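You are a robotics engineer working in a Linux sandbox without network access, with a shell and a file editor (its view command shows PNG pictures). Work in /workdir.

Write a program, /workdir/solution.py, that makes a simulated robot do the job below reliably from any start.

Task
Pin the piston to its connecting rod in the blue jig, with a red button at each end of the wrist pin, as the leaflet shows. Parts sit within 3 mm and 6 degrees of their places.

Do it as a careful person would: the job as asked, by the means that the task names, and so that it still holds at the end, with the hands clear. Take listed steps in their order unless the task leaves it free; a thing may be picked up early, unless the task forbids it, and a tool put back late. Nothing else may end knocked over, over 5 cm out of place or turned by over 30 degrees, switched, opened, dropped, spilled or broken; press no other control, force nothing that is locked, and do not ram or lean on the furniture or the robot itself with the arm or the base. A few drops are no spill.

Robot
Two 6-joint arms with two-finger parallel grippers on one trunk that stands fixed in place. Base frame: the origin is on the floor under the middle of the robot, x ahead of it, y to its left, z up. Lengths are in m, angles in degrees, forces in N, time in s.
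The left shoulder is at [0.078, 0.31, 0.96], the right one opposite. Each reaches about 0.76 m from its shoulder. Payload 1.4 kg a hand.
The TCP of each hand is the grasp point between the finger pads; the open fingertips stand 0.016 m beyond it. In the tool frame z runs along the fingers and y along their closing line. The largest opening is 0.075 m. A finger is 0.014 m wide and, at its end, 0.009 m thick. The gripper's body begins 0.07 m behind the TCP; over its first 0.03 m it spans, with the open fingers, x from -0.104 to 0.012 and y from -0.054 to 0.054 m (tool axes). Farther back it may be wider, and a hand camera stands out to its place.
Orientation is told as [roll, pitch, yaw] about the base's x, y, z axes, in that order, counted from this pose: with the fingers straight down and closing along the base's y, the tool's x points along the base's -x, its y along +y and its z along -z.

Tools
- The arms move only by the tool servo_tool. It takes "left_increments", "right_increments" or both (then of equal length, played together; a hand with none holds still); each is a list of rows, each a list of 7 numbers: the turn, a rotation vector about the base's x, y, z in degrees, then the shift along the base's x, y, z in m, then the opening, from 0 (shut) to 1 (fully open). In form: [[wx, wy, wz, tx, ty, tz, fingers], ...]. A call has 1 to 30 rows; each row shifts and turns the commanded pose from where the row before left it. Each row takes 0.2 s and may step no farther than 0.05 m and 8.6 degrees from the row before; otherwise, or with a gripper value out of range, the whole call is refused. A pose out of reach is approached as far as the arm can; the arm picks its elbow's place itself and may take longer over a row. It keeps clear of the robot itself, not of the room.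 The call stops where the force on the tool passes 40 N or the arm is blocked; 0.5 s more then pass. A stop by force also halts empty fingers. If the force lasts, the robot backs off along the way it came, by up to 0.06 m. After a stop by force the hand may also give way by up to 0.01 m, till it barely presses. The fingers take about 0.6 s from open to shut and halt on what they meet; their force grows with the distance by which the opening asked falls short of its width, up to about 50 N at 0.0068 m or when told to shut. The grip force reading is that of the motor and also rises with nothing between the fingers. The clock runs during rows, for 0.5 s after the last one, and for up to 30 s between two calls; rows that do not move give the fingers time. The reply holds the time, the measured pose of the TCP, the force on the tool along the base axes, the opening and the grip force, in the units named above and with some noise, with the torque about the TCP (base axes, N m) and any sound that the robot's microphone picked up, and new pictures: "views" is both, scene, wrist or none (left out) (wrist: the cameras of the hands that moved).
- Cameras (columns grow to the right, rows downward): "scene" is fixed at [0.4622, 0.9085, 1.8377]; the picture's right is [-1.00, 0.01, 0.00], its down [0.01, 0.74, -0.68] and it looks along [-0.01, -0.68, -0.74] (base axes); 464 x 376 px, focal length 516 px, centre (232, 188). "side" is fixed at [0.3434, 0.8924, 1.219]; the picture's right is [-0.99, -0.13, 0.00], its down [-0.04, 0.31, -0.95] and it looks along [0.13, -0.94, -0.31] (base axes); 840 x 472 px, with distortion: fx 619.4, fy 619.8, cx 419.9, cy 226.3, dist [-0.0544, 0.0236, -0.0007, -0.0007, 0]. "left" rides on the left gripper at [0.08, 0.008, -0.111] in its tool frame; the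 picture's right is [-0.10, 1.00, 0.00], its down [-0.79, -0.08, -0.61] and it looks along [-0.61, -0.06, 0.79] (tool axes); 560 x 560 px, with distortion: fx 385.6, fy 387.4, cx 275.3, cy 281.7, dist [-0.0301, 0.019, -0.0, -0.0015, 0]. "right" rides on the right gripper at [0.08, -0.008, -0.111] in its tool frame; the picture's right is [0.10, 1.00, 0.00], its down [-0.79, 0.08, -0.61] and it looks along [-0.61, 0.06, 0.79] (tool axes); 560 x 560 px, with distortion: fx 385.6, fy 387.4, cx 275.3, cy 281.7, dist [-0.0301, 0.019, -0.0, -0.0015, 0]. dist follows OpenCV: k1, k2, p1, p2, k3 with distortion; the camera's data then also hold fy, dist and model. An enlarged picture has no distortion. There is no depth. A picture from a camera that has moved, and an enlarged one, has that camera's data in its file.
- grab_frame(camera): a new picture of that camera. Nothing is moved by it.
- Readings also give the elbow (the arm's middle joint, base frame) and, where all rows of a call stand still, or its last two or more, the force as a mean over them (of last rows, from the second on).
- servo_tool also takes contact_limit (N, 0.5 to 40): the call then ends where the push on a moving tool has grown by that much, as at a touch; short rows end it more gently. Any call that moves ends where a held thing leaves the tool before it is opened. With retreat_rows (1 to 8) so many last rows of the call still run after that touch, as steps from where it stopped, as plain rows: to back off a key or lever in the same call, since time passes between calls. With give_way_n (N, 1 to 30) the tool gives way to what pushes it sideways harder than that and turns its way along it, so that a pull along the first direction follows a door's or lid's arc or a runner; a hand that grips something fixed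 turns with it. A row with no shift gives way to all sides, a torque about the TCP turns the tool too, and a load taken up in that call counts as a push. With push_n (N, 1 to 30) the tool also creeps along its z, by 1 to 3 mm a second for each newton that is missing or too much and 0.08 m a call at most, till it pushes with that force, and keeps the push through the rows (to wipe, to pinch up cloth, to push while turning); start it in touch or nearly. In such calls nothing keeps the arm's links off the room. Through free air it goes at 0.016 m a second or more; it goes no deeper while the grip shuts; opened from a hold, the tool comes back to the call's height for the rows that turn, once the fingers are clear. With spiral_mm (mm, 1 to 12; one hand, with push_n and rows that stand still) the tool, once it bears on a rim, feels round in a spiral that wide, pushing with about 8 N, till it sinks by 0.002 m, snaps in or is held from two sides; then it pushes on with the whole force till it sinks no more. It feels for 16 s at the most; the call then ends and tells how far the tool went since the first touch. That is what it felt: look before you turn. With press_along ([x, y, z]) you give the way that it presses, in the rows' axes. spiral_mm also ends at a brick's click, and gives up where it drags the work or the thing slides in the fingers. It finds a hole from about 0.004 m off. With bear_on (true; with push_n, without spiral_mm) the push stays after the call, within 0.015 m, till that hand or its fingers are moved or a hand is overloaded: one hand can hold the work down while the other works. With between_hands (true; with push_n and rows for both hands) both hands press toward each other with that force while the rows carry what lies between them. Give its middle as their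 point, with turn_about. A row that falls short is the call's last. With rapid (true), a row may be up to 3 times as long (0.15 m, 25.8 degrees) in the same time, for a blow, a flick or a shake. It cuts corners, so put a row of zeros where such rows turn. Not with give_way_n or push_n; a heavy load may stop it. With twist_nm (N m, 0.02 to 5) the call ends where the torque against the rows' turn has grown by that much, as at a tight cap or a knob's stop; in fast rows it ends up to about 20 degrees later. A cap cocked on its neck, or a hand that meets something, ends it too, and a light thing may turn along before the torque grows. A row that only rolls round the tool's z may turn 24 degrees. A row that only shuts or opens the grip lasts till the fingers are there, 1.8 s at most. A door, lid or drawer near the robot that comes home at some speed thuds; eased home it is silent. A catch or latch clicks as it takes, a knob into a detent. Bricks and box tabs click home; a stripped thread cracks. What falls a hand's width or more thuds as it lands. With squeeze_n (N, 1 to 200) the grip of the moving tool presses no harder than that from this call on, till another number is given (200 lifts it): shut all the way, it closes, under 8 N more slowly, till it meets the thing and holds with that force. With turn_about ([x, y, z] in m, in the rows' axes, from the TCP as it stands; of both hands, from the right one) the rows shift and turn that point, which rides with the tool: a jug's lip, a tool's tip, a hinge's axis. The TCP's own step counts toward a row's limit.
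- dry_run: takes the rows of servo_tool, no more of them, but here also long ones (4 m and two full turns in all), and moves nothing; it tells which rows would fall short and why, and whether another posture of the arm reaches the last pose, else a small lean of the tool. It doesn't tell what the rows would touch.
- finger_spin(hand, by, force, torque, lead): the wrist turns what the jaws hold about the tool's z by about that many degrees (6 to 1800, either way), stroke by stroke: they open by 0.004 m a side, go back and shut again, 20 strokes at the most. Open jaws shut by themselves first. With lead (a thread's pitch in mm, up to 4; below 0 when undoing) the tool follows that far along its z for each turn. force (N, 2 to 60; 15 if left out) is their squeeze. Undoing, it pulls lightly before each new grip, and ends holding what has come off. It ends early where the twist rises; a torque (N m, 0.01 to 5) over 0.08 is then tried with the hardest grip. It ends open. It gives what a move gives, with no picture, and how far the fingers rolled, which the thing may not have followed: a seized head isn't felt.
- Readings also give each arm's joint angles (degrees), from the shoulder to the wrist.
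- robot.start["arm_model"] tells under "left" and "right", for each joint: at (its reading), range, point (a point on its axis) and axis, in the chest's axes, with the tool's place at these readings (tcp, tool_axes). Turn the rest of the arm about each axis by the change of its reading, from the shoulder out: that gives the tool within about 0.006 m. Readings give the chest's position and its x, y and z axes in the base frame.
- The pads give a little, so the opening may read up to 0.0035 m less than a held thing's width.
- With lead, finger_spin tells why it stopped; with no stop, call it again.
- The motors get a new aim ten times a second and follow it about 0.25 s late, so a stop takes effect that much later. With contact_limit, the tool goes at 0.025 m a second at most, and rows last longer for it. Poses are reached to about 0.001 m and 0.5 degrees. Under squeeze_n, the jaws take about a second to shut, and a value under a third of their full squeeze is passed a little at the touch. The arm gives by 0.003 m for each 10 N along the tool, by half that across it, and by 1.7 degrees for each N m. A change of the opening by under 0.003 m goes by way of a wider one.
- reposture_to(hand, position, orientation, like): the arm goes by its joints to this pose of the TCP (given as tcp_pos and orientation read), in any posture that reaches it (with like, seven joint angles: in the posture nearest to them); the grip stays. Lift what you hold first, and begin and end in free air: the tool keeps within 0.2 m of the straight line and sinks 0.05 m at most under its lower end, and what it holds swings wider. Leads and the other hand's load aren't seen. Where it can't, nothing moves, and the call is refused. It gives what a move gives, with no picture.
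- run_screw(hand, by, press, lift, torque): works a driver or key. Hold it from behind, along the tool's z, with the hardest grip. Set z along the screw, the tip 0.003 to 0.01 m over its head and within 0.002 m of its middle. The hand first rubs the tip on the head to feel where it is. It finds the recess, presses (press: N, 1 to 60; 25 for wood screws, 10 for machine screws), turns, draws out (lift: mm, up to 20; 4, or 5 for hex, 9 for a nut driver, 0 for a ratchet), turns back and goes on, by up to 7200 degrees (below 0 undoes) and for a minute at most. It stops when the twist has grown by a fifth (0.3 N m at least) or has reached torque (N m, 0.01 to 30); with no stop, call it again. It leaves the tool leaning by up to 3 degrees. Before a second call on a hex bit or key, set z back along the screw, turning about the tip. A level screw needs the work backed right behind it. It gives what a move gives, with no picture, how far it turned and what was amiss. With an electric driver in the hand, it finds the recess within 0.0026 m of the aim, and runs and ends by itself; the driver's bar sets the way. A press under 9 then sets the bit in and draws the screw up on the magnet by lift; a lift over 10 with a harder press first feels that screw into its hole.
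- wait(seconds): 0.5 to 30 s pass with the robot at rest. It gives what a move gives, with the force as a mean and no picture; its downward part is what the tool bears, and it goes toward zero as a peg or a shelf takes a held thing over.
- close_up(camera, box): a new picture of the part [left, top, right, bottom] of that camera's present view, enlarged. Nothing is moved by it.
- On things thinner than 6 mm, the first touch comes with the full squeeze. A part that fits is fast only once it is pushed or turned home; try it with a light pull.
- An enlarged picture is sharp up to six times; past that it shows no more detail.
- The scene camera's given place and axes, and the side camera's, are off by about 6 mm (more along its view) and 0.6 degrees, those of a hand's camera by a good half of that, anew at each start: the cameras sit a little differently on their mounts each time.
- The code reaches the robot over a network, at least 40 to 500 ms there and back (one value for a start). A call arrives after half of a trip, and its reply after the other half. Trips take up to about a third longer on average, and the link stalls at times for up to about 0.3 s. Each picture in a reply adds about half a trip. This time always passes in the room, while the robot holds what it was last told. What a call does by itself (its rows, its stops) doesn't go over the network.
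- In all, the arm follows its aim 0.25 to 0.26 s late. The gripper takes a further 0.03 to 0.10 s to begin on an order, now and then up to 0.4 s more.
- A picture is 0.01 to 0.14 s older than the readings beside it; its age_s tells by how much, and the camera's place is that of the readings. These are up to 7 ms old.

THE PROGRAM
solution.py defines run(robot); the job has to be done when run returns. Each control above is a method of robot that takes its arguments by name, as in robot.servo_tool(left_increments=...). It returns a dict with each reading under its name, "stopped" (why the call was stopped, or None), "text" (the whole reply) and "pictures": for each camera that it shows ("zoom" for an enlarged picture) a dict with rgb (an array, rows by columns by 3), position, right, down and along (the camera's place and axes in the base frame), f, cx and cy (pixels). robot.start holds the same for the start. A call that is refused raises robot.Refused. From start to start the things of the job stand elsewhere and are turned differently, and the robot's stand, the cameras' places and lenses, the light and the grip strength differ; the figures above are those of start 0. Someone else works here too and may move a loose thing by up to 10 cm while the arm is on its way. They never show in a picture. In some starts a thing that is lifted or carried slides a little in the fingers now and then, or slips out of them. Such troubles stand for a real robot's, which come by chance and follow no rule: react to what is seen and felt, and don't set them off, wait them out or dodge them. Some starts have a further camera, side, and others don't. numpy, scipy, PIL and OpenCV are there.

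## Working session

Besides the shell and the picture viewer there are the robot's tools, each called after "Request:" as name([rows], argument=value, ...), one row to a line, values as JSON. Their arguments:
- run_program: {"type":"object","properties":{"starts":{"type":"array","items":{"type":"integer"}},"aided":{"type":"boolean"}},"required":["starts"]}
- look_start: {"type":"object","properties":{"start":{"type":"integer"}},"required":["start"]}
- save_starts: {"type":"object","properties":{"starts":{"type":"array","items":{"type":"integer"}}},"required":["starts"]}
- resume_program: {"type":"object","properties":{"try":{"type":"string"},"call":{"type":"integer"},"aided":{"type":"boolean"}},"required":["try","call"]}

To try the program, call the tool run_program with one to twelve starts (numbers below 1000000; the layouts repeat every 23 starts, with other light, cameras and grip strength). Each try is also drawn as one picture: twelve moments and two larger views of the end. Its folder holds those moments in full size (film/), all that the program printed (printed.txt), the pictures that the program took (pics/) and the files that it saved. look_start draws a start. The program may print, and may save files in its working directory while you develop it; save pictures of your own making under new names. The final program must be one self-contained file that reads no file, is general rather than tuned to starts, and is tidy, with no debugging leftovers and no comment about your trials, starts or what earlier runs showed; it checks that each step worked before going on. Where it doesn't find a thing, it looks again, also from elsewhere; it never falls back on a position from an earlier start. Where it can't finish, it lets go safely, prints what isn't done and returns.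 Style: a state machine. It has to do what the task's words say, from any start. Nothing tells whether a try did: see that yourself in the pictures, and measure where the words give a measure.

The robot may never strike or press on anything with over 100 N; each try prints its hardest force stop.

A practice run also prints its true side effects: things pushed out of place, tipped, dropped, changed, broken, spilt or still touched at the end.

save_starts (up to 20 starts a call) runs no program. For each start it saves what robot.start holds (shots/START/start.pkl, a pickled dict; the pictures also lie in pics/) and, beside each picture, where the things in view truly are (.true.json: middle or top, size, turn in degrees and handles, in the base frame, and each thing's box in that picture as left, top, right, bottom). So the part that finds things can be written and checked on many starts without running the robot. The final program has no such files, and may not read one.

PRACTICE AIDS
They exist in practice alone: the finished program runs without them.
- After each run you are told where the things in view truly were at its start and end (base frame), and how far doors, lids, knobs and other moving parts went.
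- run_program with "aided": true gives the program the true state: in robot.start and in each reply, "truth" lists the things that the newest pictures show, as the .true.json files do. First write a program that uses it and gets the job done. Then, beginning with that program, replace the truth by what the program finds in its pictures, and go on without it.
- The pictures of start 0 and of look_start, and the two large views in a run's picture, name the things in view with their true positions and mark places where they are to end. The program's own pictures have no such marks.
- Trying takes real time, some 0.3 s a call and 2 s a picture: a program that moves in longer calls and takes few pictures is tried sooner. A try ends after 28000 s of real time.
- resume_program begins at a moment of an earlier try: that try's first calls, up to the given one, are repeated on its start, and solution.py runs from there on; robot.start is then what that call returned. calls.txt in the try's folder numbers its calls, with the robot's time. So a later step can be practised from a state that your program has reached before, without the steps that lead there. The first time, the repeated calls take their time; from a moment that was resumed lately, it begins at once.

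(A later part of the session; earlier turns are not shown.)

```bash
cd /workdir && cat src/10_geom.py src/40_kin.py
```

```text
import functools
import itertools

import cv2
import numpy as np
from scipy.spatial.transform import Rotation

MM = 1e-3
X, Y, Z = np.eye(3)


# ---------------------------------------------------------------- poses

def unit(v):
    return v / np.maximum(np.linalg.norm(v, axis=-1, keepdims=True), 1e-12)


def turn(axis, degrees):
    return cv2.Rodrigues(unit(np.asarray(axis, float)) * np.radians(degrees))[0]


def rotvec(R):
    return Rotation.from_matrix(R).as_rotvec()


def square_up(R):
    u, _, vt = np.linalg.svd(R)
    return u @ vt


def pose(p=(0, 0, 0), R=None):
    T = np.eye(4)
    T[:3, 3] = p
    if R is not None:
        T[:3, :3] = R
    return T


def inv(T):
    return pose(-T[:3, :3].T @ T[:3, 3], T[:3, :3].T)


def apply(T, points):
    return np.asarray(points) @ T[:3, :3].T + T[:3, 3]


def moved(T, step):
    """T shifted by step[:3] and turned by step[3:] about its own origin."""
    step = np.r_[step, np.zeros(6 - len(step))]
    return pose(T[:3, 3] + step[:3], cv2.Rodrigues(step[3:])[0] @ T[:3, :3])


def gap(A, B):
    """The step that takes pose A to pose B."""
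    return np.r_[B[:3, 3] - A[:3, 3], rotvec(B[:3, :3] @ A[:3, :3].T)]


def swing(a, b):
    """The smallest rotation that takes direction a to direction b."""
    axis = np.cross(a, b)
    if np.linalg.norm(axis) < 1e-9:
        return np.eye(3) if a @ b > 0 else turn(np.cross(a, [0.6, 0.48, 0.64]), 180)
    return turn(axis, np.degrees(np.arctan2(np.linalg.norm(axis), a @ b)))


def angle(a, b):
    return np.degrees(np.arccos(np.clip(unit(a) @ unit(b), -1, 1)))


def heading(v):
    return np.degrees(np.arctan2(v[1], v[0]))


def wrap(degrees, period=360):
    return (degrees + period / 2) % period - period / 2


def spread(shift_mm, turn_degrees):
    """A covariance of a pose from its standard deviations."""
    return np.diag(np.r_[np.ones(3) * shift_mm * MM, np.radians(np.ones(3) * turn_degrees)] ** 2)


# ---------------------------------------------------------------- shapes

def circle(r, n=48, centre=(0, 0), span=None):
    a = np.arange(n) * 2 * np.pi / n if span is None else np.radians(np.linspace(*span, n))
    return np.c_[centre[0] + r * np.cos(a), centre[1] + r * np.sin(a)]


def rectangle(x0, x1, y0, y1, r=0.0):
    if r == 0:
        return np.array([[x1, y1], [x0, y1], [x0, y0], [x1, y0]], float)
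    corners = rectangle(x0 + r, x1 - r, y0 + r, y1 - r)
    return np.vstack([circle(r, 4, c, (90 * i, 90 * i + 90)) for i, c in enumerate(corners)])


def ring(outline, level, axis=2):
    return np.insert(np.asarray(outline, float), axis, level, axis=1)


class Shape:
    """Edges for matching pictures and convex solids for hiding and clearance. Built in mm."""

    def __init__(self, skin=-0.3):
        self.skin = skin * MM
        self.edge_list, self.solid_list, self.corner_list = [], [], []

    def loft(self, rings, edges=True, solid=True):
        P = np.array(rings, float) * MM
        Q = np.roll(P, -1, 1)
        area = np.cross(P[0] - P[0].mean(0), Q[0] - P[0].mean(0)).sum(0)
        sign = np.sign(area @ (P[-1].mean(0) - P[0].mean(0)))
        sides = unit(sign * np.cross(Q[1:] - P[:-1], P[1:] - Q[:-1]))
        cap = np.broadcast_to(unit(sign * area), (1, *P.shape[1:]))
        N = np.concatenate([-cap, sides, cap])
        if edges:
            for group in ((P, Q, N[:-1], N[1:]), (P[:-1], P[1:], np.roll(sides, 1, 1), sides)):
                self.edge_list.append(np.stack(group, -2).reshape(-1, 4, 3))
        if solid:
            normals = np.vstack([N[0, :1], N[-1, :1], sides.reshape(-1, 3)])
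            self.solid_list.append(np.c_[normals, (P.reshape(-1, 3) @ normals.T).max(0)])
            self.corner_list.append(P.reshape(-1, 3))
        return self

    def prism(self, outline, low, high, axis=2, **flags):
        return self.loft([ring(outline, low, axis), ring(outline, high, axis)], **flags)

    def box(self, x0, x1, y0, y1, z0, z1, r=0.0, **flags):
        if r == 0:
            return self.prism(rectangle(x0, x1, y0, y1), z0, z1, **flags)
        steps = [(r * (1 - np.sin(a)), r * (1 - np.cos(a))) for a in np.radians([5, 30, 60, 90])]
        levels = [(i, z0 + h) for i, h in steps] + [(i, z1 - h) for i, h in steps[::-1]]
        rings = [ring(rectangle(x0 + i, x1 - i, y0 + i, y1 - i, r - i), z) for i, z in levels]
        i = 0.45 * r
        return self.loft(rings, solid=False).box(x0 + i, x1 - i, y0 + i, y1 - i, z0 + i, z1 - i, edges=False)

    def lathe(self, profile, centre=(0, 0), axis=2, n=48, **flags):
        return self.loft([ring(circle(r, n, centre), h, axis) for r, h in profile], **flags)

    def line(self, points, normals, closed=True):
        """An outline drawn on a face."""
        P = np.array(points, float) * MM
        N = np.broadcast_to(normals, P.shape)
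        E = np.stack([P, np.roll(P, -1, 0), N, 0 * N], 1)
        self.edge_list.append(E if closed else E[:-1])
        return self

    def done(self):
        E = np.concatenate(self.edge_list)
        self.a, self.b, self.n1, self.n2 = E.transpose(1, 0, 2)
        self.drawn = ~self.n2.any(1)
        self.crease = (self.n1 * self.n2).sum(1) < np.cos(np.radians(33))
        self.planes = np.vstack(self.solid_list)
        self.firsts = np.cumsum([0] + [len(s) for s in self.solid_list[:-1]])
        self.corners = np.vstack(self.corner_list)
        self.middle = (self.corners.min(0) + self.corners.max(0)) / 2
        self.radius = np.linalg.norm(self.corners - self.middle, axis=1).max()
        return self

    def facing(self, eye):
        """The edges that would show from the eye if nothing stood before them."""
        sight = unit(eye - (self.a + self.b) / 2)
        front1, front2 = (self.n1 * sight).sum(1), (self.n2 * sight).sum(1)
        return np.flatnonzero(np.where(self.drawn, front1 > 0.15, ((front1 > 0) != (front2 > 0)) | self.crease & (front1 > 0)))

    def distance(self, points):
        """A lower bound of the distance to the solids; negative inside."""
        d = points @ self.planes[:, :3].T - self.planes[:, 3]
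        return np.maximum.reduceat(d, self.firsts, 1).min(1)

    def hides(self, points, eye, skin=0.15 * MM):
        """Whether the solids, shrunk by skin, stand between each point and the eye."""
        ray = eye - points
        along = np.clip(((self.middle - points) * ray).sum(1) / (ray * ray).sum(1), 0, 1)
        near = np.linalg.norm(points + along[:, None] * ray - self.middle, axis=1) < self.radius - min(skin, 0)
        hidden = np.zeros(len(points), bool)
        if near.any():
            planes = self.planes.astype(np.float32)
            a = points[near].astype(np.float32) @ planes[:, :3].T - (planes[:, 3] - np.float32(skin))
            b = (self.planes[:, :3] @ eye - self.planes[:, 3] + skin).astype(np.float32)
            with np.errstate(divide='ignore', invalid='ignore'):
                t = a / (a - b)
            enter = np.maximum.reduceat(np.where(a > 0, np.where(b > 0, 2, t), 0), self.firsts, 1)
            leave = np.minimum.reduceat(np.where((b > 0) & (a <= 0), t, 1), self.firsts, 1)
            hidden[near] = (enter < leave).any(1)
        return hidden


class Balls:
    """A rough shape made of balls (x, y, z, radius; in m)."""

    skin = 0.0

    def __init__(self, balls):
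        self.centres, self.radii = balls[:, :3], balls[:, 3]
        self.middle = self.centres.mean(0)
        self.radius = (np.linalg.norm(self.centres - self.middle, axis=1) + self.radii).max()

    def distance(self, points):
        return (np.linalg.norm(points[:, None] - self.centres, axis=2) - self.radii).min(1)

    def hides(self, points, eye, skin):
        ray, offset = points - eye, self.centres - eye
        square = (ray * ray).sum(1, keepdims=True)
        along = np.clip(ray @ offset.T / square, 0, 1)
        return ((offset ** 2).sum(1) - along * (2 * ray @ offset.T - along * square) < self.radii ** 2).any(1)


# ---------------------------------------------------------------- kinematics

class Chain:
    """The six live joints of an arm: a turret, three parallel hinges and two crossed wrist axes."""

    def __init__(self, start, side):
        model = start['arm_model'][side]
        limits = np.radians(model['range'])
        self.live = np.flatnonzero(limits[:, 1] > limits[:, 0])
        self.limits = limits[self.live]
        chest = pose(start['chest position'], np.array(start['chest axes']).T)
        self.points = apply(chest, np.array(model['point'])[self.live])
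        self.axes = unit(np.array(model['axis'])[self.live] @ chest[:3, :3].T)
        self.tool = chest @ pose(model['tcp'], square_up(np.array(model['tool_axes']).T))
        self.tool, self.points, self.axes = self.forward(-np.radians(model['at'])[self.live])
        self.axes = np.round(self.axes)
        self.points[1:, 1] = self.points[0, 1]
        self.points[4:] = self.points[5]
        self.wrist = apply(inv(self.tool), self.points[5])

    def forward(self, q):
        """The tool's pose and each joint's point and axis."""
        T, points, axes = np.eye(4), [], []
        for point, axis, a in zip(self.points, self.axes, q):
            points.append(apply(T, point))
            axes.append(T[:3, :3] @ axis)
            R = cv2.Rodrigues(axis * a)[0]
            T = T @ pose(point - R @ point, R)
        return T @ self.tool, np.array(points), np.array(axes)

    def inverse(self, T):
        """Joint angles for one or many poses, and how far they stay from the joints' limits (degrees)."""
        wrist = T[..., :3, :3] @ self.wrist + T[..., :3, 3]
        out = wrist - self.points[0]
        yaw = np.arctan2(out[..., 1], out[..., 0])
        back = Rotation.from_rotvec(-np.multiply.outer(yaw.ravel(), Z)).as_matrix().reshape(*yaw.shape, 3, 3)
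        R, roll = back @ T[..., :3, :3] @ self.tool[:3, :3].T, self.axes[5]
        sign = np.cross(roll, self.axes[4])[2]
        v, u = sign * R @ roll, sign * roll @ R
        pitch = np.arctan2(-v[..., 0], -v[..., 2]) % (2 * np.pi)
        flat = (self.points - self.points[0]) @ [1j, 0, 1]
        upper, fore, hand = np.diff(flat[1:5])
        span = out[..., 2] + 1j * np.hypot(out[..., 0], out[..., 1]) - hand * np.exp(1j * pitch) - flat[1]
        bend = np.arccos(np.clip((abs(span) ** 2 - abs(upper) ** 2 - abs(fore) ** 2) / abs(2 * upper * fore), -1, 1))
        elbow = bend + np.angle(upper / fore)
        shoulder = np.angle(span / (upper + fore * np.exp(1j * elbow)))
        q = np.stack([yaw * self.axes[0, 2], shoulder, elbow, pitch - shoulder - elbow, np.arccos(np.clip(sign * v @ roll, -1, 1)),
                      np.arctan2(-u @ np.cross(roll, Z), u[..., 2])], -1)
        room = np.minimum(q - self.limits[:, 0], self.limits[:, 1] - q).min(-1)
        return q, np.degrees(np.minimum(np.minimum(room, bend - 0.2), np.pi / 2 - abs(q[..., 4] - np.pi / 2) - 0.25))
```

```bash
cd /workdir && cat src/30_fit.py; cat dev/pm.py; cat dev/dims.json
```

```text
# ---------------------------------------------------------------- pictures

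class Node:
    """A pose told in its parent's frame, and the shape that rides on it."""

    def __init__(self, value, shape=None, parent=None):
        self.value, self.shape, self.parent = value, shape, parent

    @property
    def local(self):
        return self.value

    @property
    def T(self):
        return self.local if self.parent is None else self.parent.T @ self.local

    @property
    def p(self):
        return self.T[:3, 3]

    def chain(self):
        return [self] + ([] if self.parent is None else self.parent.chain())

    def step(self, change):
        self.value = moved(self.value, change)

    def towards(self, value):
        return gap(self.value, value)

    def slopes(self, points, directions):
        """How far points that ride on this node go along the directions for each part of a step."""
        axes = np.eye(3) if self.parent is None else self.parent.T[:3, :3]
        return np.hstack([directions @ axes, np.cross(points - self.p, directions) @ axes])

    def frozen(self):
        return Node(self.T, self.shape)

    def distance(self, points):
        return self.shape.distance(apply(inv(self.T), points))

    def hides(self, points, eye, skin=None):
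        back = inv(self.T)
        return self.shape.hides(apply(back, points), apply(back, eye), self.shape.skin if skin is None else skin)


def ramp(x, zero, one):
    return np.clip((x - zero) / (one - zero), 0, 1)


class View:
    """An undistorted picture, the node of the camera that took it, and the arms that stood in its way."""

    def __init__(self, picture, camera, screens=()):
        self.camera, self.screens, self.rgb = camera, list(screens), np.ascontiguousarray(picture['rgb'])
        self.f, self.centre = picture['f'], np.array([picture['cx'], picture['cy']]) - 0.5
        if 'dist' in picture:
            K = np.array([[self.f, 0, self.centre[0]], [0, picture['fy'], self.centre[1]], [0, 0, 1]])
            square = K.copy()
            square[1, 1] = self.f
            self.rgb = cv2.undistort(self.rgb, K, np.array(picture['dist'], float), None, square)
        self.size = np.array(self.rgb.shape[1::-1])
        self.smooth, self.edges, self.colour = map(functools.cache, (self.smooth, self.edges, self.colour))

    def project(self, points):
        q = apply(inv(self.camera.T), points)
        return self.centre + self.f * q[..., :2] / np.maximum(q[..., 2:], 1e-3)

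    def slopes(self, points, directions):
        """How the points' pixels move along directions of the picture as the points move."""
        C = self.camera.T
        q = apply(inv(C), points)
        depth = np.maximum(q[:, 2:], 1e-3)
        return np.c_[directions, -(directions * q[:, :2] / depth).sum(1)] * self.f / depth @ C[:3, :3].T

    def inside(self, pixels, margin=3):
        return ((pixels >= margin) & (pixels <= self.size - 1 - margin)).all(-1)

    def sees(self, points, screens=()):
        seen = self.inside(self.project(points))
        for screen in (*self.screens, *screens):
            if seen.any():
                seen[seen] = ~screen.hides(points[seen], self.camera.p)
        return seen

    def smooth(self, scale):
        return cv2.GaussianBlur(self.rgb.astype(np.float32), (0, 0), 0.6 * scale)

    def sample(self, image, pixels):
        cells = np.clip(np.rint(pixels), 0, self.size - 1).astype(int)
        return image[cells[..., 1], cells[..., 0]]

    def tint(self):
        """The camera's colour cast, read from the grey gripper at the foot of a hand's picture."""
        w, h = self.size
        patch = np.log(self.smooth(2)[-h // 7:, w // 3:2 * w // 3] + 8)
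        return np.median(-np.diff(patch).reshape(-1, 2), axis=0)

    def colour(self, name):
        """For each pixel, how well it has the named colour."""
        a, b = np.moveaxis(-np.diff(np.log(self.smooth(2) + 8)) - self.tint, 2, 0)
        if name == 'red':
            return ramp(a - np.maximum(b, 0), 0.15, 0.35)
        if name == 'blue':
            return ramp(a + b, -0.15, -0.3)
        if name == 'grey':
            return ramp(a + b, 0.29, 0.21) * ramp(a + b, -0.3, -0.15) * ramp(abs(a), 0.22, 0.13)
        if name == 'wood':
            return ramp(np.hypot(a - 0.125, b - 0.2), 0.11, 0.07)
        return np.ones_like(a)

    def edges(self, level):
        """For each of eight directions, how near each cell of level x level pixels is to an edge across it."""
        small = cv2.resize(self.smooth(max(level, 1.5)), None, fx=1 / level, fy=1 / level, interpolation=cv2.INTER_AREA)
        gx, gy = (colour_step(cv2.Sobel(small, -1, *d) / 4, 2 * small) for d in ((1, 0), (0, 1)))
        xx, xy, yy = (gx * gx).sum(2), (gx * gy).sum(2), (gy * gy).sum(2)
        power, facing = xx + yy, np.arctan2(2 * xy, xx - yy)
        strength = power / (power + (0.05 * level ** 0.5) ** 2)
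        maps = []
        for k in range(8):
            m = (strength * np.maximum(np.cos(facing - k * np.pi / 4), 0) ** 1.5).astype(np.float32)
            maps.append(cv2.GaussianBlur(m, (0, 0), 0.7) - 0.8 * cv2.GaussianBlur(m, (0, 0), 5))
        return np.array(maps) / 0.5

    def evidence(self, level, pixels, normals):
        maps = self.edges(level)
        k = np.rint(np.arctan2(normals[..., 1], normals[..., 0]) * 8 / np.pi).astype(np.int32) % 8
        u, v = (np.clip((pixels[..., i] + 0.5) / level, 0, maps.shape[2 - i] - 1).astype(np.int32) for i in (0, 1))
        return maps.ravel()[(k * maps.shape[1] + v) * maps.shape[2] + u]


def colour_step(difference, total):
    """A change of colour relative to the brightness, with a change of hue counting more than one of shade."""
    step = difference / (total + 50) * 2
    grey = step.mean(-1, keepdims=True)
    return np.concatenate([grey, 1.15 * (step - grey)], -1)


class Outline:
    """Evenly spaced points on those edges of a body that a view can see."""

    def __init__(self, view, body, screens=(), most=300):
        self.view, self.body = view, body
        S, T, eye = body.shape, body.T, view.camera.p
        chosen = S.facing(apply(inv(T), eye))
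        ends = view.project(apply(T, np.stack([S.a[chosen], S.b[chosen]])))
        length = np.minimum(np.linalg.norm(ends[1] - ends[0], axis=1), 1500) + 1e-9
        total = np.cumsum(length)
        spacing = max(3, total[-1] / (6 * most))
        marks = np.arange(spacing / 2, total[-1], spacing)
        k = np.searchsorted(total, marks)
        edge, part = chosen[k], 1 - (total[k] - marks) / length[k]
        local = S.a[edge] + part[:, None] * (S.b - S.a)[edge]
        world = apply(T, local)
        keep = np.flatnonzero(view.inside(view.project(world)))
        share = len(keep) / max(len(world), 1)
        keep = keep[::1 + len(keep) // (2 * most)]
        keep = keep[~body.hides(world[keep], eye, 0.15 * MM)]
        exposed = len(keep)
        for screen in (*view.screens, *screens):
            if screen is not body:
                keep = keep[~screen.hides(world[keep], eye)]
        self.share = share * len(keep) / max(exposed, 1)
        self.edge, self.part, self.local = edge[keep], part[keep], local[keep]
        self.pixels = view.project(world[keep])
        self.normal = unit((ends[1] - ends[0])[k[keep]])[:, ::-1] * [1, -1]
        self.grain = max(1.0, 0.4 * MM * view.f / np.linalg.norm(apply(T, S.middle) - eye))

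    def __len__(self):
        return len(self.local)

    @property
    def points(self):
        return apply(self.body.T, self.local)

    def search(self, reach):
        """Find the picture's strongest edges within reach (pixels) across each point."""
        scale = 1 if reach <= 6 else 2 if reach <= 18 else 4
        n = int(np.ceil(reach / scale)) + 2
        offsets = np.arange(-n, n + 1) * float(scale)
        line = self.pixels[:, None] + offsets[:, None] * self.normal[:, None]
        along = scale * self.normal[:, None, ::-1] * [1, -1]
        colour = sum(cv2.remap(self.view.smooth(scale), (line + k * along).astype(np.float32), None, cv2.INTER_LINEAR,
                               borderMode=cv2.BORDER_REPLICATE) for k in (-1.5, 0, 1.5)) / 3
        g = np.linalg.norm(colour_step(colour[:, 2:] - colour[:, :-2], colour[:, 2:] + colour[:, :-2]), axis=2)
        left, mid, right = g[:, :-2], g[:, 1:-1], g[:, 2:]
        peak = np.where((mid > left) & (mid >= right) & (mid > 0.025), mid, 0)
        best = np.argsort(-peak, 1)[:, :5]
        shift = 0.5 * (left - right) / np.minimum(left - 2 * mid + right, -1e-9)
        strength = np.take_along_axis(peak, best, 1)
        self.found = np.take_along_axis(offsets[2:-2] + scale * np.clip(shift, -0.5, 0.5), best, 1)
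        self.strength = strength ** 2 / (strength ** 2 + 0.07 ** 2) * np.sqrt(strength / (strength[:, :1] + 1e-9))

    def misfit(self, width):
        """Each point's distance from the edge found for it, and its weight."""
        miss = self.found - ((self.view.project(self.points) - self.pixels) * self.normal).sum(1)[:, None]
        odds = self.strength * np.exp(-0.5 * (miss / width) ** 2)
        total = odds.sum(1)
        return (odds * miss).sum(1) / (total + 1e-9), total / (total + 0.15)

    def agreement(self):
        """The share of the points that lie on an edge of the picture."""
        return float(self.misfit(0.9 * self.grain)[1].mean())


def agreement(outlines, doubt=0.0):
    shares = np.array([o.share for o in outlines])
    return float(shares @ [o.agreement() for o in outlines] / (shares.sum() + doubt)) if outlines else 0.0


# ---------------------------------------------------------------- what is known

class Belief:
    """A set of nodes with their joint covariance, corrected by laying shapes on the edges of pictures."""

    def __init__(self):
        self.nodes, self.P = [], np.zeros((0, 0))
        self.random = np.random.default_rng(0)

    def rows(self, node):
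        i = self.nodes.index(node)
        return slice(6 * i, 6 * i + 6)

    def reset(self, node, cov):
        if node not in self.nodes:
            self.nodes.append(node)
            self.P = np.pad(self.P, (0, 6))
        self.loosen(node, cov, keep=0)

    def loosen(self, node, cov, keep=1.0):
        rows = self.rows(node)
        self.P[rows] *= keep
        self.P[:, rows] *= keep
        self.P[rows, rows] += cov

    def save(self):
        return [node.value for node in self.nodes], self.P.copy()

    def restore(self, saved):
        self.P = saved[1].copy()
        for node, value in zip(self.nodes, saved[0]):
            node.value = value

    def slopes(self, body, observer, points, directions):
        """How far points of a body go along the directions, as seen from the observer, with each unknown."""
        J = np.zeros((len(points), len(self.P)))
        for sign, start in ((1, body), (-1, observer)):
            for node in start.chain():
                if node in self.nodes:
                    J[:, self.rows(node)] += sign * node.slopes(points, directions)
        return J

    def pixel_slopes(self, outline, directions):
        points = outline.points
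        return self.slopes(outline.body, outline.view.camera, points, outline.view.slopes(points, directions))

    def shift(self, change):
        for node, step in zip(self.nodes, change.reshape(-1, 6)):
            node.step(step)

    def seed(self, outlines):
        """Try many states within the uncertainty and go to the one whose outlines meet most edges."""
        root = np.linalg.cholesky(self.P)
        thin = [slice(None, None, 1 + len(o) // 90) for o in outlines]
        moves = [np.stack([self.pixel_slopes(o, np.tile(d, (len(o), 1)))[t] @ root for d in np.eye(2)], 1)
                 for o, t in zip(outlines, thin)]
        stacked = np.concatenate(moves).reshape(-1, len(root))
        _, sizes, modes = np.linalg.svd(stacked, full_matrices=False)
        sizes, modes = sizes[:8] / np.sqrt(len(stacked) / 2), modes[:8]
        if sizes[0] < 1.5 * min(o.grain for o in outlines):
            return
        guesses, width = np.zeros((1, len(modes))), np.full(len(modes), 1.2)
        for count in (4000, 2000, 1000):
            level = int(np.clip(np.ceil((width * sizes).max() / 5), 2, 6))
            trials = guesses[self.random.integers(len(guesses), size=count)] + self.random.normal(0, width, (count, len(modes)))
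            score = -0.003 * (trials ** 2).sum(1)
            for o, t, move in zip(outlines, thin, moves):
                pixels = o.pixels[t] + np.einsum('kn,pcn->kpc', trials, move @ modes.T, optimize=True)
                score += o.view.evidence(level, pixels, o.normal[t]).mean(1) / len(outlines)
            guesses, width = trials[np.argsort(-score)[:12]], np.minimum(0.5 * width, 0.8 * level / sizes)
        self.shift(root @ modes.T @ guesses[0])

    def fit(self, views, body, screens=(), reaches=(9, 5, 3), seed=True):
        """Correct the state till the body's edges lie on those of the views; returns its outlines."""
        def outlines(most):
            return [o for o in (Outline(view, body, screens, most) for view in views) if len(o) >= 8]

        means, info = self.save()[0], np.linalg.inv(self.P)
        H, seen = info, outlines(150) if seed else []
        if seen:
            self.seed(seen)
        for reach in reaches:
            seen = outlines(300 if reach == reaches[-1] else 150)
            for o in seen:
                o.search(reach * o.grain)
            slopes = [self.pixel_slopes(o, o.normal) for o in seen]
            for width in np.maximum(reach * np.array([0.45, 0.35, 0.27, 0.2]), 0.8):
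                H, g = info.copy(), info @ np.concatenate([n.towards(m) for n, m in zip(self.nodes, means)])
                for o, J in zip(seen, slopes):
                    miss, weight = o.misfit(width * o.grain)
                    weight = weight / (o.grain ** 2 * (0.3 + 0.5 * width ** 2) * max(1, len(o) / 60))
                    H += J.T @ (J * weight[:, None])
                    g += J.T @ (weight * miss)
                self.shift(np.linalg.solve(H, g))
        self.P = np.linalg.inv(H)
        self.P = (self.P + self.P.T) / 2
        return seen
PISTON=dict(R=51,crown=-37,cb=0.6,g1a=-32.5,g1b=-31,g2a=-27.5,g2b=-26,g3a=-22.5,g3b=-20,belt=-18,bw=19,bend=18.5,bch=6,btop=49.5,bin=12.7,bore=11.8,
  sk=37,send=22,sin=47.5,pa=27,p0=-14,p1=18,w0=27,w1=31,wend=13,sR=50.8)
def piston(**d):
    globals().update({'_'+k:v for k,v in d.items()})
    s=Shape()
    s.lathe([(_R-_cb,_crown),(_R,_crown+_cb),(_R,_belt)],axis=0,n=72)
    for x in (_g1a,_g1b,_g2a,_g2b,_g3a,_g3b):
        c=circle(_R,72); s.line(ring(c,x,0), unit(ring(c,0,0)))
    for g in (1,-1):
        out=[(_belt,-_bw),(_bend-_bch,-_bw),(_bend,-_bw+_bch),(_bend,_bw-_bch),(_bend-_bch,_bw),(_belt,_bw)]
        s.prism(out,g*_bin,g*_btop)
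        s.line(ring(circle(_bore),g*_btop),g*Z); s.line(ring(circle(_bore),g*_bin),-g*Z)
        o,i=g*circle(_sR,17,span=(-_sk,_sk)),g*circle(_sin,17,span=(-_sk,_sk))
        s.prism(np.vstack([o,i[::-1]]),_belt,_send,axis=0,solid=False)
        for k in range(0,16,4): s.prism([o[k],o[k+2],o[k+4],i[k+4]*1.003,i[k]*1.003],_belt,_send,axis=0,edges=False)
        a=g*circle(_sR,13,span=(-_pa,_pa)); pts=np.vstack([ring(a,_p0,0),ring(a[::-1],_p1,0)])
        s.line(pts,unit(pts*[0,1,1]))
        for h in (1,-1): s.box(_belt,_wend,*sorted((h*_bw,h*40)),*sorted((g*_w0,g*_w1)))
    return s.done()
JIG=dict(x0=-56,x1=228,w=60,h=12,r=1.5,px0=-19.5,px1=21.5,pw=20.5,ph=15,qx0=-34,qx1=-22,qw=15,qh=13.5,sx0=-47,sx1=-36,sw=30,sh=34,sr=1.5,
  vx0=-35,vx1=-21,v0=20,v0h=14,v1=50,vh=47,v2=53,bx0=115,bx1=220,bw=51,bh=53,br=1,rw0=46,rw1=51,rh=59,pr=1.9,pt=24,lx0=128,lx1=207,lz0=22,lz1=44)
def jig(**d):
    globals().update({'_'+k:v for k,v in d.items()})
    s=Shape()
    s.box(_x0,_x1,-_w,_w,0,_h,_r); s.box(_px0,_px1,-_pw,_pw,_h,_ph); s.box(_qx0,_qx1,-_qw,_qw,_h,_qh)
    s.box(_sx0,_sx1,-_sw,_sw,_h,_sh,_sr); s.box(_bx0,_bx1,-_bw,_bw,_h,_bh,_br)
    for g in (1,-1):
        s.prism([(g*_v0,_h),(g*_v2,_h),(g*_v2,_vh),(g*_v1,_vh),(g*_v0,_v0h)],_vx0,_vx1,axis=0)
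        s.box(_bx0,_bx1,*sorted((g*_rw0,g*_rw1)),_bh,_rh)
    s.lathe([(_pr,_ph),(_pr,_pt-0.8),(_pr-0.8,_pt)],n=16)
    s.line(ring(rectangle(_lx0,_lx1,_lz0,_lz1),-_bw,1),-Y)
    return s.done()
ROD=dict(L=145.4,eo=16.5,eh=12,ec=0.8,ei=13.4,eb=12.2,bo=38,bi=28.5,bh=12,e0=21.5,e1=21.5,ew=44,sh=7.5,s0=9,s1=11.5,sx=96,s2=24,sx2=117,k0=26,k1=96,kw0=5.5,kw1=8.5,nx=29,nw=36,nr=6)
def rod(**d):
    globals().update({'_'+k:v for k,v in d.items()})
    s=Shape()
    s.lathe([(_eo-_ec,-_eh),(_eo,_ec-_eh),(_eo,_eh-_ec),(_eo-_ec,_eh)])
    s.lathe([(_bo,-_bh),(_bo,_bh)],centre=(_L,0),n=64)
    s.box(_L-_e0,_L+_e1,-_ew,_ew,-_bh,_bh)
    s.prism([(12,-_s0),(_sx,-_s1),(_sx,_s1),(12,_s0)],-_sh,_sh,edges=False)
    s.prism([(_sx,-_s1),(_sx2,-_s2),(_sx2,_s2),(_sx,_s1)],-_sh,_sh,edges=False)
    s.prism([(12,-_s0),(_sx,-_s1),(_sx2,-_s2),(_sx2,_s2),(_sx,_s1),(12,_s0)],-_sh,_sh,solid=False)
    for g in (1,-1):
        s.line(ring(circle(_ei),g*_eh),g*Z); s.line(ring(circle(_bi,64,(_L,0)),g*_bh),g*Z)
        s.line(ring([(_k0,-_kw0),(_k1,-_kw1),(_k1,_kw1),(_k0,_kw0)],g*_sh),g*Z)
        s.lathe([(_nr,_L+_e1),(_nr,_L+_nx)],centre=(g*_nw,0),axis=0,n=8,edges=False)
    return s.done()
PIN=dict(r=11.5,h=31.5,c=1.5,ri=7.5)
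def pin(**d):
    globals().update({'_'+k:v for k,v in d.items()})
    s=Shape(); s.lathe([(_r-_c,-_h),(_r,_c-_h),(_r,_h-_c),(_r-_c,_h)])
    for g in (1,-1): s.line(ring(circle(_ri),g*_h),g*Z)
    return s.done()
BUTTON=dict(r=11.5,h=9,c=1.2,ri=2.6)
button=pin
MODELS=dict(piston=(piston,PISTON),jig=(jig,JIG),rod=(rod,ROD),pin=(pin,PIN),button=(button,BUTTON))
import os
if os.path.exists('/workdir/dev/dims.json'):
    for k,v in json.load(open('/workdir/dev/dims.json')).items(): MODELS.get(k,(0,{}))[1].update(v)
def savedims(): json.dump({k:{a:round(float(b),3) for a,b in v[1].items()} for k,v in MODELS.items()},open('/workdir/dev/dims.json','w'))
def fitdims(name, items, fixed=(), reach=4, rounds=3, sigma=2.0):
    """items: (list of views sharing a camera, body node); every item has its own free pose."""
    build,D=MODELS[name]; keys=[k for k in D if k not in fixed]
    for rd in range(rounds):
        S=build(**D); dS=[]
        for k in keys:
            S2=build(**{**D,k:D[k]+0.01}); dS.append(((S2.a-S.a)/0.01,(S2.b-S.b)/0.01))
        H=np.eye(len(keys))/sigma**2; g=np.zeros(len(keys)); ag=[]
        for views,body in items:
            body.shape=S; body.cov=spread(5,3)
            outs=fit([(v,body) for v in views],[body],reaches=(reach,),spacing=3)
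            A=np.zeros((6+len(keys),)*2); b=np.zeros(6+len(keys)); A[:6,:6]=np.linalg.inv(spread(5,3))
            for o in outs:
                w,miss,wt,slope=o.misfit(max(1.0,reach*0.4)); J=node_slopes(o,w,slope,{body:0}); sl=slope@body.T[:3,:3]
                Jd=np.stack([((da[o.edge]*(1-o.part[:,None])+db[o.edge]*o.part[:,None])*sl).sum(1) for da,db in dS],1)
                J=np.hstack([J,Jd]); A+=J.T@(J*wt[:,None]); b+=J.T@(wt*miss); ag.append(o.agreement())
            K=np.linalg.solve(A[:6,:6],np.c_[A[:6,6:],b[:6]]); H+=A[6:,6:]-A[6:,:6]@K[:,:-1]; g+=b[6:]-A[6:,:6]@K[:,-1]
        st=np.linalg.solve(H,g)
        for k,d in zip(keys,st): D[k]+=1.3*d
    sd=np.sqrt(np.diag(np.linalg.inv(H)))
    print(name,'agree',np.round(np.mean(ag),2),' '.join(f'{k}={D[k]:.2f}'+('?' if e>0.15 else '') for k,e in zip(keys,sd)))
def groups(log, tags):
    out=[]
    for tag,rd,r in log:
        p=list(r['pictures'].values())[0]
        if tag in tags: out.append([View(p,Node(campose(p),None))]); out[-1][0].rd=rd
        elif tag[:-1] in tags and tag[-1]=='z': out[-1].append(View(p,out[-1][0].camera))
        elif any(tag in (t+'scene',t+'side') for t in tags): out.append([View(p,Node(campose(p),None))]); out[-1][0].rd=None
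    return out
def grab(views, body, n=24, sh=8, seed=0):
    rng=np.random.default_rng(seed); T0=body.local; best=(-1,)
    for i in range(n):
        body.local=moved(T0,np.r_[rng.normal(0,sh*MM,3),rng.normal(0,0.03,3)]); body.cov=spread(10,4)
        o=fit([(views[0],body)],[body],reaches=(20,10,5),spacing=6)
        a=o[0].agreement() if o else 0
        if a>best[0]: best=(a,body.local)
    body.local=best[1]; body.cov=spread(5,3); fit([(v,body) for v in views],[body],reaches=(10,6,4)); return best[0]
FING=dict(z0=14.5,z1=-10,xb0=-3,xb1=-25,xb2=-40,xf0=7,xf2=9,t0=2.3,t1=6,t2=13,i0=-0.5,i2=1)
WIDTH=[75]
def fingers(**d):
    globals().update({'_'+k:v for k,v in d.items()})
    zs=[_z0,_z1,-28]; xb=[_xb0,_xb1,_xb2]; t=[_t0,_t1,_t2]
    xf=np.interp(zs,[-28,_z0],[_xf2,_xf0]); yi=np.interp(zs,[-28,_z0],[_i2,_i0])
    s=Shape()
    for g in (1,-1):
        rings=[ring(rectangle(a,b,*sorted((g*(WIDTH[0]/2+i),g*(WIDTH[0]/2+o)))),z) for z,a,b,i,o in zip(zs,xb,xf,yi,t)]
        s.loft(rings,solid=False)
        for k in range(2): s.loft(rings[k:k+2],edges=False)
    s.done()
    keep=~((s.a[:,2]<-0.0275)&(s.b[:,2]<-0.0275))
    for k in ('a','b','n1','n2','drawn','crease'): setattr(s,k,getattr(s,k)[keep])
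    s.crease[:]=False
    return s
MODELS['fing']=(fingers,FING)
if 'fing' in json.load(open('/workdir/dev/dims.json')): FING.update(json.load(open('/workdir/dev/dims.json'))['fing'])
def handpose(r,side): return pose(r[side+'_tcp_pos'],Rotation.from_euler('xyz',r[side+'_orientation'],degrees=True).as_matrix()@np.diag([-1.,1,-1]))
def mount(side):
    g=1 if side=='left' else -1
    u,_,vt=np.linalg.svd(np.array([[-0.0977*g,-0.787,-0.6093],[0.9952,-0.077*g,-0.06*g],[0,-0.6122,0.7907]])); return pose([0.0803,0.008*g,-0.1106],u@vt)
{"piston": {"R": 51.0, "crown": -38.177, "cb": 0.8, "g1a": -33.637, "g1b": -32.186, "g2a": -29.123, "g2b": -27.663, "g3a": -24.91, "g3b": -21.012, "belt": -18.626, "bw": 19.105, "bend": 19.183, "bch": 5.878, "btop": 49.789, "bin": 13.069, "bore": 12.174, "sk": 39.807, "send": 20.892, "sin": 46.399, "pa": 28.027, "p0": -14.092, "p1": 17.008, "w0": 26.386, "w1": 30.881, "wend": 12.836, "sR": 51.049}, "jig": {"x0": -58.05, "x1": 228.384, "w": 60.0, "h": 11.956, "r": 1.5, "px0": -18.924, "px1": 23.17, "pw": 20.298, "ph": 14.639, "qx0": -37.185, "qx1": -19.388, "qw": 14.555, "qh": 13.428, "sx0": -48.423, "sx1": -37.86, "sw": 28.873, "sh": 33.775, "sr": 1.5, "vx0": -36.786, "vx1": -19.683, "v0": 20.737, "v0h": 11.867, "v1": 49.474, "vh": 41.418, "v2": 52.345, "bx0": 115.058, "bx1": 221.642, "bw": 50.312, "bh": 50.282, "br": 1.0, "rw0": 46.574, "rw1": 50.177, "rh": 55.826, "pr": 1.894, "pt": 23.342, "lx0": 124.307, "lx1": 212.624, "lz0": 21.078, "lz1": 38.977}, "rod": {"L": 145.4, "eo": 17.36, "eh": 11.036, "ec": -0.003, "ei": 12.706, "eb": 12.2, "bo": 37.069, "bi": 28.282, "bh": 11.652, "e0": 20.973, "e1": 20.418, "ew": 43.896, "sh": 7.329, "s0": 9.035, "s1": 12.821, "sx": 100.252, "s2": 24.891, "sx2": 117.928, "k0": 25.99, "k1": 98.046, "kw0": 5.313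, "kw1": 8.569, "nx": 29.0, "nw": 36.0, "nr": 6.0}, "pin": {"r": 11.786, "h": 31.5, "c": 1.498, "ri": 7.481}, "button": {"r": 11.581, "h": 9.0, "c": 1.182, "ri": 2.537}, "fing": {"z0": 15.016, "z1": -11.434, "xb0": -4.668, "xb1": -28.761, "xb2": -42.154, "xf0": 7.12, "xf2": 7.273, "t0": 2.653, "t1": 7.3, "t2": 14.157, "i0": -0.247, "i2": 1.536}}
```

```bash
cd /workdir && cat dev/e12.py; cat dev/vt.py; cat dev/sheet.py; cat dev/base.py; rm dev/items_*.pkl.bak 2>/dev/null; df -h . | tail -1; ls runs
```

```text
import pickle
class A:
    def __init__(s,robot,side):
        s.robot,s.side,s.K=robot,side,Chain(robot.start,side); s.read(robot.start); s.aim=s.q.copy()
        s.play=np.radians([0.35,1.1,1.1,0.9,0.7,0.6]); s.hi=s.play/2; s.lo=-s.play/2; s.log=[]
    def read(s,r): s.r=r; s.q=np.radians(np.array(r[s.side+'_joint angles'])[s.K.live])
    def send(s,qs,tag,des,**kw):
        Ts=[s.K.forward(q)[0] for q in [s.aim,*qs]]; G=[gap(a,b) for a,b in zip(Ts,Ts[1:])]; q0=s.q
        rows=[[*map(float,np.degrees(g[3:])),*map(float,g[:3]),1.0] for g in G]
        for i in range(0,len(rows),30): s.read(s.robot.servo_tool(**{s.side+'_increments':rows[i:i+30]},give_way_n=30,**kw))
        s.aim=qs[-1]; lead=s.aim-s.q; m=s.q-q0; e=np.radians(0.15)
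        hi=np.where(m>e,lead,np.where(m<-e,lead+s.play,np.maximum(s.hi,lead))); lo=np.where(m<-e,lead,np.where(m>e,lead-s.play,np.minimum(s.lo,lead)))
        s.hi,s.lo=hi,lo
        s.log.append((tag,des,s.aim,s.q,s.r['t'],s.r['stopped'],s.r[s.side+'_contact_force']))
    def go(s,T,tag='go',step=0.03,ease=True):
        q=s.K.inverse(T)[0]; e=q-s.q; tol=np.radians(0.07)
        lead=np.where(e>tol,s.hi,np.where(e<-tol,s.lo,s.aim-q))
        g=gap(s.K.forward(s.q)[0],T); n=int(np.ceil(max(np.linalg.norm(g[:3])/step,np.abs(e).max()/0.09,np.linalg.norm(g[3:])/0.09)*(1.5 if ease else 1)))
        u=np.arange(1,n+1)/n; u=u*u*(3-2*u) if ease else u
        s.send([s.q+e*k+lead for k in u],tag,q)
    def fine(s,T,tag,force=0):
        gain,scale,least,mode=s.var; half=np.radians([0.2,0.65,0.55,0.55,0.42,0.3])
        q=s.K.inverse(T)[0]; d=q-s.des; e=q-s.q; want=d+gain*(e-d); s.des=q
        if mode:
            H,p,a=s.K.forward(s.q); J=np.vstack([np.cross(a,H[:3,3]-p).T,a.T])/np.array([0.0005,0.0005,0.002,0.02,0.02,0.02])[:,None]
            ready=(s.aim-s.q-s.mid)/half; best=(1e9,)
            for use in itertools.product((0,1),repeat=6):
                use=np.array(use,bool); x=np.zeros(6); y=J@want
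                if use.any(): A_=J[:,use]; x[use]=np.linalg.solve(A_.T@A_+np.eye(use.sum())/0.02**2,A_.T@(y+J[:,~use]@(0*x[~use]))+want[use]/0.02**2)
                noise=use*np.where(ready*np.sign(x)>0.6,0.5,1.0)*np.radians([0.12,0.2,0.25,0.25,0.2,0.2])*(1 if mode==1 else 1.5)
                c=((J@x-y)**2).sum()+((J*noise)**2).sum()+((q-s.q-x)**2).sum()/0.012**2
                if c<best[0]: best=(c,x)
            want=best[1]; tol=1e-9
        else: tol=np.radians(0.07)
        end=np.where(abs(want)>tol,s.q+want+s.mid+np.sign(want)*half*scale,s.aim)
        n=max(least,int(np.ceil(np.linalg.norm(s.err(T)[:3])/0.005))); q0=s.q
        s.send(np.linspace(s.aim,end,n+1)[1:],tag,q)
        m=s.q-q0; lead=s.aim-s.q
        s.mid=np.where(abs(m)>np.radians(0.15),s.mid+0.5*(lead-np.sign(m)*half-s.mid),np.where((abs(want)>tol)&(abs(m)<0.001),s.mid+np.sign(want)*np.radians(0.08),s.mid))
    def err(s,T): return gap(T,s.K.forward(s.q)[0])
def tool(p,h,lean): return pose(p,turn(Z,h)@turn(Y,lean)@np.diag([-1.,1,-1]))
def run(robot):
    L,R=A(robot,'left'),A(robot,'right'); shots=[]
    def shot(c): shots.append((c,L.q,R.q,L.r,R.r,robot.grab_frame(camera=c)))
    L.go(tool([0.22,0.42,1.02],0,-5)); R.go(tool([0.22,-0.42,1.02],0,-5))
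    for c in robot.start['pictures']:
        if c in ('scene','side'): shot(c)
    for a,g,views in ((L,1,[(0.36,0.22,1.02,-25,-28),(0.47,0.33,0.98,-85,-22),(0.34,0.08,0.99,35,-22),(0.28,0.30,1.02,0,-12)]),(R,-1,[(0.36,-0.14,1.02,25,-28),(0.47,-0.25,0.98,85,-22),(0.34,-0.05,0.99,-35,-22),(0.28,-0.22,1.02,0,-12)])):
        for x,y,z,h,lean in views: a.go(tool([x,y,z],h,lean)); shot(a.side)
        a.go(tool([0.22,0.42*g,1.02],0,-5))
    rng=np.random.default_rng(int(1e4*abs(robot.start['left_tcp_pos'][0]))); P=tool([0.52,0.1,0.875],-25,-35); L.go(moved(P,[0,0,0.04]))
    L.mid=(L.hi+L.lo)/2
    for v in rng.permutation(6):
        L.var=[(0.5,1,1,0),(0.5,1,3,0),(0.7,0.75,2,0),(0.5,1,2,1),(0.8,0.8,3,1),(0.8,1,2,2)][v]
        T=moved(P,np.r_[rng.normal(0,0.004,2),0.012])
        L.des=L.q; L.fine(moved(T,[0,0,0.025]),'up',1)
        for h in (12,4,0): L.fine(moved(T,[0,0,h*MM]),'near')
        T=moved(T,np.r_[rng.normal(0,0.002,2),0])
        for i in range(6):
            L.fine(T,f'v{v}fine{i}')
            if np.linalg.norm(L.err(T)[:2])<0.0007: break
        for i in range(1,5): L.fine(moved(T,[0,0,-0.003*i]),f'v{v}down{i}')
    pickle.dump((robot.start,shots,L.log,R.log),open('log.pkl','wb'))
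import pickle, glob, json, sys, time
from PIL import Image
exec(open('/workdir/src/10_geom.py').read()); exec(open('/workdir/dev/old_fit.py').read())
np.set_printoptions(precision=3, suppress=True, linewidth=160)
def campose(pic):
    R=np.c_[pic['right'],pic['down'],pic['along']]; u,_,vt=np.linalg.svd(R); return pose(pic['position'],u@vt)
def draw(view, bodies, screens=(), k=1.0, col=(0,255,0)):
    im=cv2.resize(view.rgb,None,fx=k,fy=k,interpolation=cv2.INTER_CUBIC)
    for b in bodies:
        o=Outline(view,b,screens,3/k,1500)
        for u in (o.pixels+0.5)*k-0.5: im[int(round(u[1])),int(round(u[0]))]=col
    return im
def sheet(ims, cols, out='/workdir/pics/a.png', size=None):
    if size: ims=[cv2.resize(i,None,fx=size/max(i.shape),fy=size/max(i.shape),interpolation=cv2.INTER_AREA) for i in ims]
    w=max(i.shape[1] for i in ims); h=max(i.shape[0] for i in ims)
    W=np.zeros((h*((len(ims)+cols-1)//cols),w*cols,3),np.uint8)
    for n,i in enumerate(ims): W[h*(n//cols):h*(n//cols)+i.shape[0],w*(n%cols):w*(n%cols)+i.shape[1]]=i
    Image.fromarray(W).save(out)
def grid(view, k=1.6, step=50):
    im=cv2.resize(view.rgb,None,fx=k,fy=k,interpolation=cv2.INTER_CUBIC)
    for u in range(0,view.size[0],step):
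        for v in range(0,view.size[1],step): cv2.drawMarker(im,(int(u*k),int(v*k)),(255,255,0),0,5)
        cv2.putText(im,str(u),(int(u*k),12),0,0.4,(255,255,0))
    for v in range(0,view.size[1],step): cv2.putText(im,str(v),(0,int(v*k)),0,0.4,(255,255,0))
    return im
def ortho(view, T, x0,x1,y0,y1,z,res=0.25):
    # picture resampled on plane z (mm) of frame T, with a 10 mm grid
    xs,ys=np.meshgrid(np.arange(x0,x1,res),np.arange(y1,y0,-res))
    im=view.sample(view.rgb,view.project(apply(T,np.stack([xs,ys,0*xs+z],-1)*MM))).copy()
    for x in range(int(np.ceil(x0/10))*10,int(x1),10):
        for y in range(int(np.ceil(y0/10))*10,int(y1),10): cv2.drawMarker(im,(int((x-x0)/res),int((y1-y)/res)),(255,255,0),0,3)
        if x%20==0: cv2.putText(im,str(x),(int((x-x0)/res),10),0,0.35,(255,255,0))
    for y in range(int(np.ceil(y0/20))*20,int(y1),20): cv2.putText(im,str(y),(0,int((y1-y)/res)),0,0.35,(255,255,0))
    return im
def load(run):
    return pickle.load(open(glob.glob(f'/workdir/runs/{run}/log.pkl')[0],'rb'))
import sys, glob
from PIL import Image, ImageDraw
# sheet.py out cols size rot files...
out, cols, size, rot = sys.argv[1], int(sys.argv[2]), int(sys.argv[3]), int(sys.argv[4]); fs=sys.argv[5:]
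rows=(len(fs)+cols-1)//cols
W=Image.new('RGB',(size*cols,size*rows))
for i,f in enumerate(fs):
    im=Image.open(f).convert('RGB').rotate(rot); k=size/max(im.size); im=im.resize((int(im.size[0]*k),int(im.size[1]*k)),Image.LANCZOS)
    ImageDraw.Draw(im).text((3,3),f.split('/')[-1],fill=(255,255,0))
    W.paste(im,(size*(i%cols),size*(i//cols)))
W.save(out)
import numpy as np, pickle, os, time
from scipy.spatial.transform import Rotation as Rot
R0 = np.diag([-1., 1., -1.])
def rpy(r, p, y): return Rot.from_euler('xyz', [r, p, y], degrees=True).as_matrix() @ R0
LOG = []; VERB = False
class Arm:
    def __init__(s, robot, side):
        s.robot, s.side = robot, side
        s.take(robot.start); s.cp, s.cR = s.p.copy(), s.R.copy(); s.g = min(1.0, s.w/0.075)
    def take(s, r):
        s.r = r
        s.p = np.array(r[s.side+'_tcp_pos']); s.R = rpy(*r[s.side+'_orientation']); s.w = r[s.side+'_width']
    def go(s, p, R=None, g=None, step=0.03, rstep=7, hold=2, **kw):
        R = s.cR if R is None else R
        g = s.g if g is None else g
        d = np.array(p)-s.cp; w = Rot.from_matrix(R@s.cR.T).as_rotvec(degrees=True)
        n = int(max(1, np.ceil(np.linalg.norm(d)/step), np.ceil(np.linalg.norm(w)/rstep)))
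        rows = [[*(w/n), *(d/n), g]]*n + [[0]*6+[g]]*hold
        for i in range(0, len(rows), 30):
            r = s.robot.servo_tool(**{s.side+'_increments': [list(map(float,x)) for x in rows[i:i+30]]}, **kw)
        s.take(r); s.cp, s.cR, s.g = np.array(p, float), R, g
        if VERB: print(s.side, "cmd", np.round(s.cp,4), 'err', np.round((s.p-s.cp)*1e3,1), np.round(Rot.from_matrix(s.R@s.cR.T).as_rotvec(degrees=True),1), r[s.side+'_joint angles'], r[s.side+'_contact_force'], r[s.side+'_width'], r['stopped'])
        return r
    def shot(s, tag='', boxes=()):
        r = s.robot.grab_frame(camera=s.side)
        LOG.append((tag, s.r, r))
        for b in boxes:
            z = s.robot.close_up(camera=s.side, box=list(b)); LOG.append((tag+'z', s.r, z))
        return r
def dump():
    pickle.dump(LOG, open('log.pkl', 'wb'))
/dev/vda        252G  3.3G   78G   4% /
001_start0
004_start16
005_start16
006_start13
006_start2
006_start9
007_start11
007_start19
008_start7
009_start11
009_start34
010_start0
010_start7
011_start0
011_start7
012_start0
012_start7
013_start7
014_start100
015_start101
015_start102
015_start103
015_start92
015_start93
015_start94
015_start95
015_start96
015_start97
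015_start98
015_start99
```

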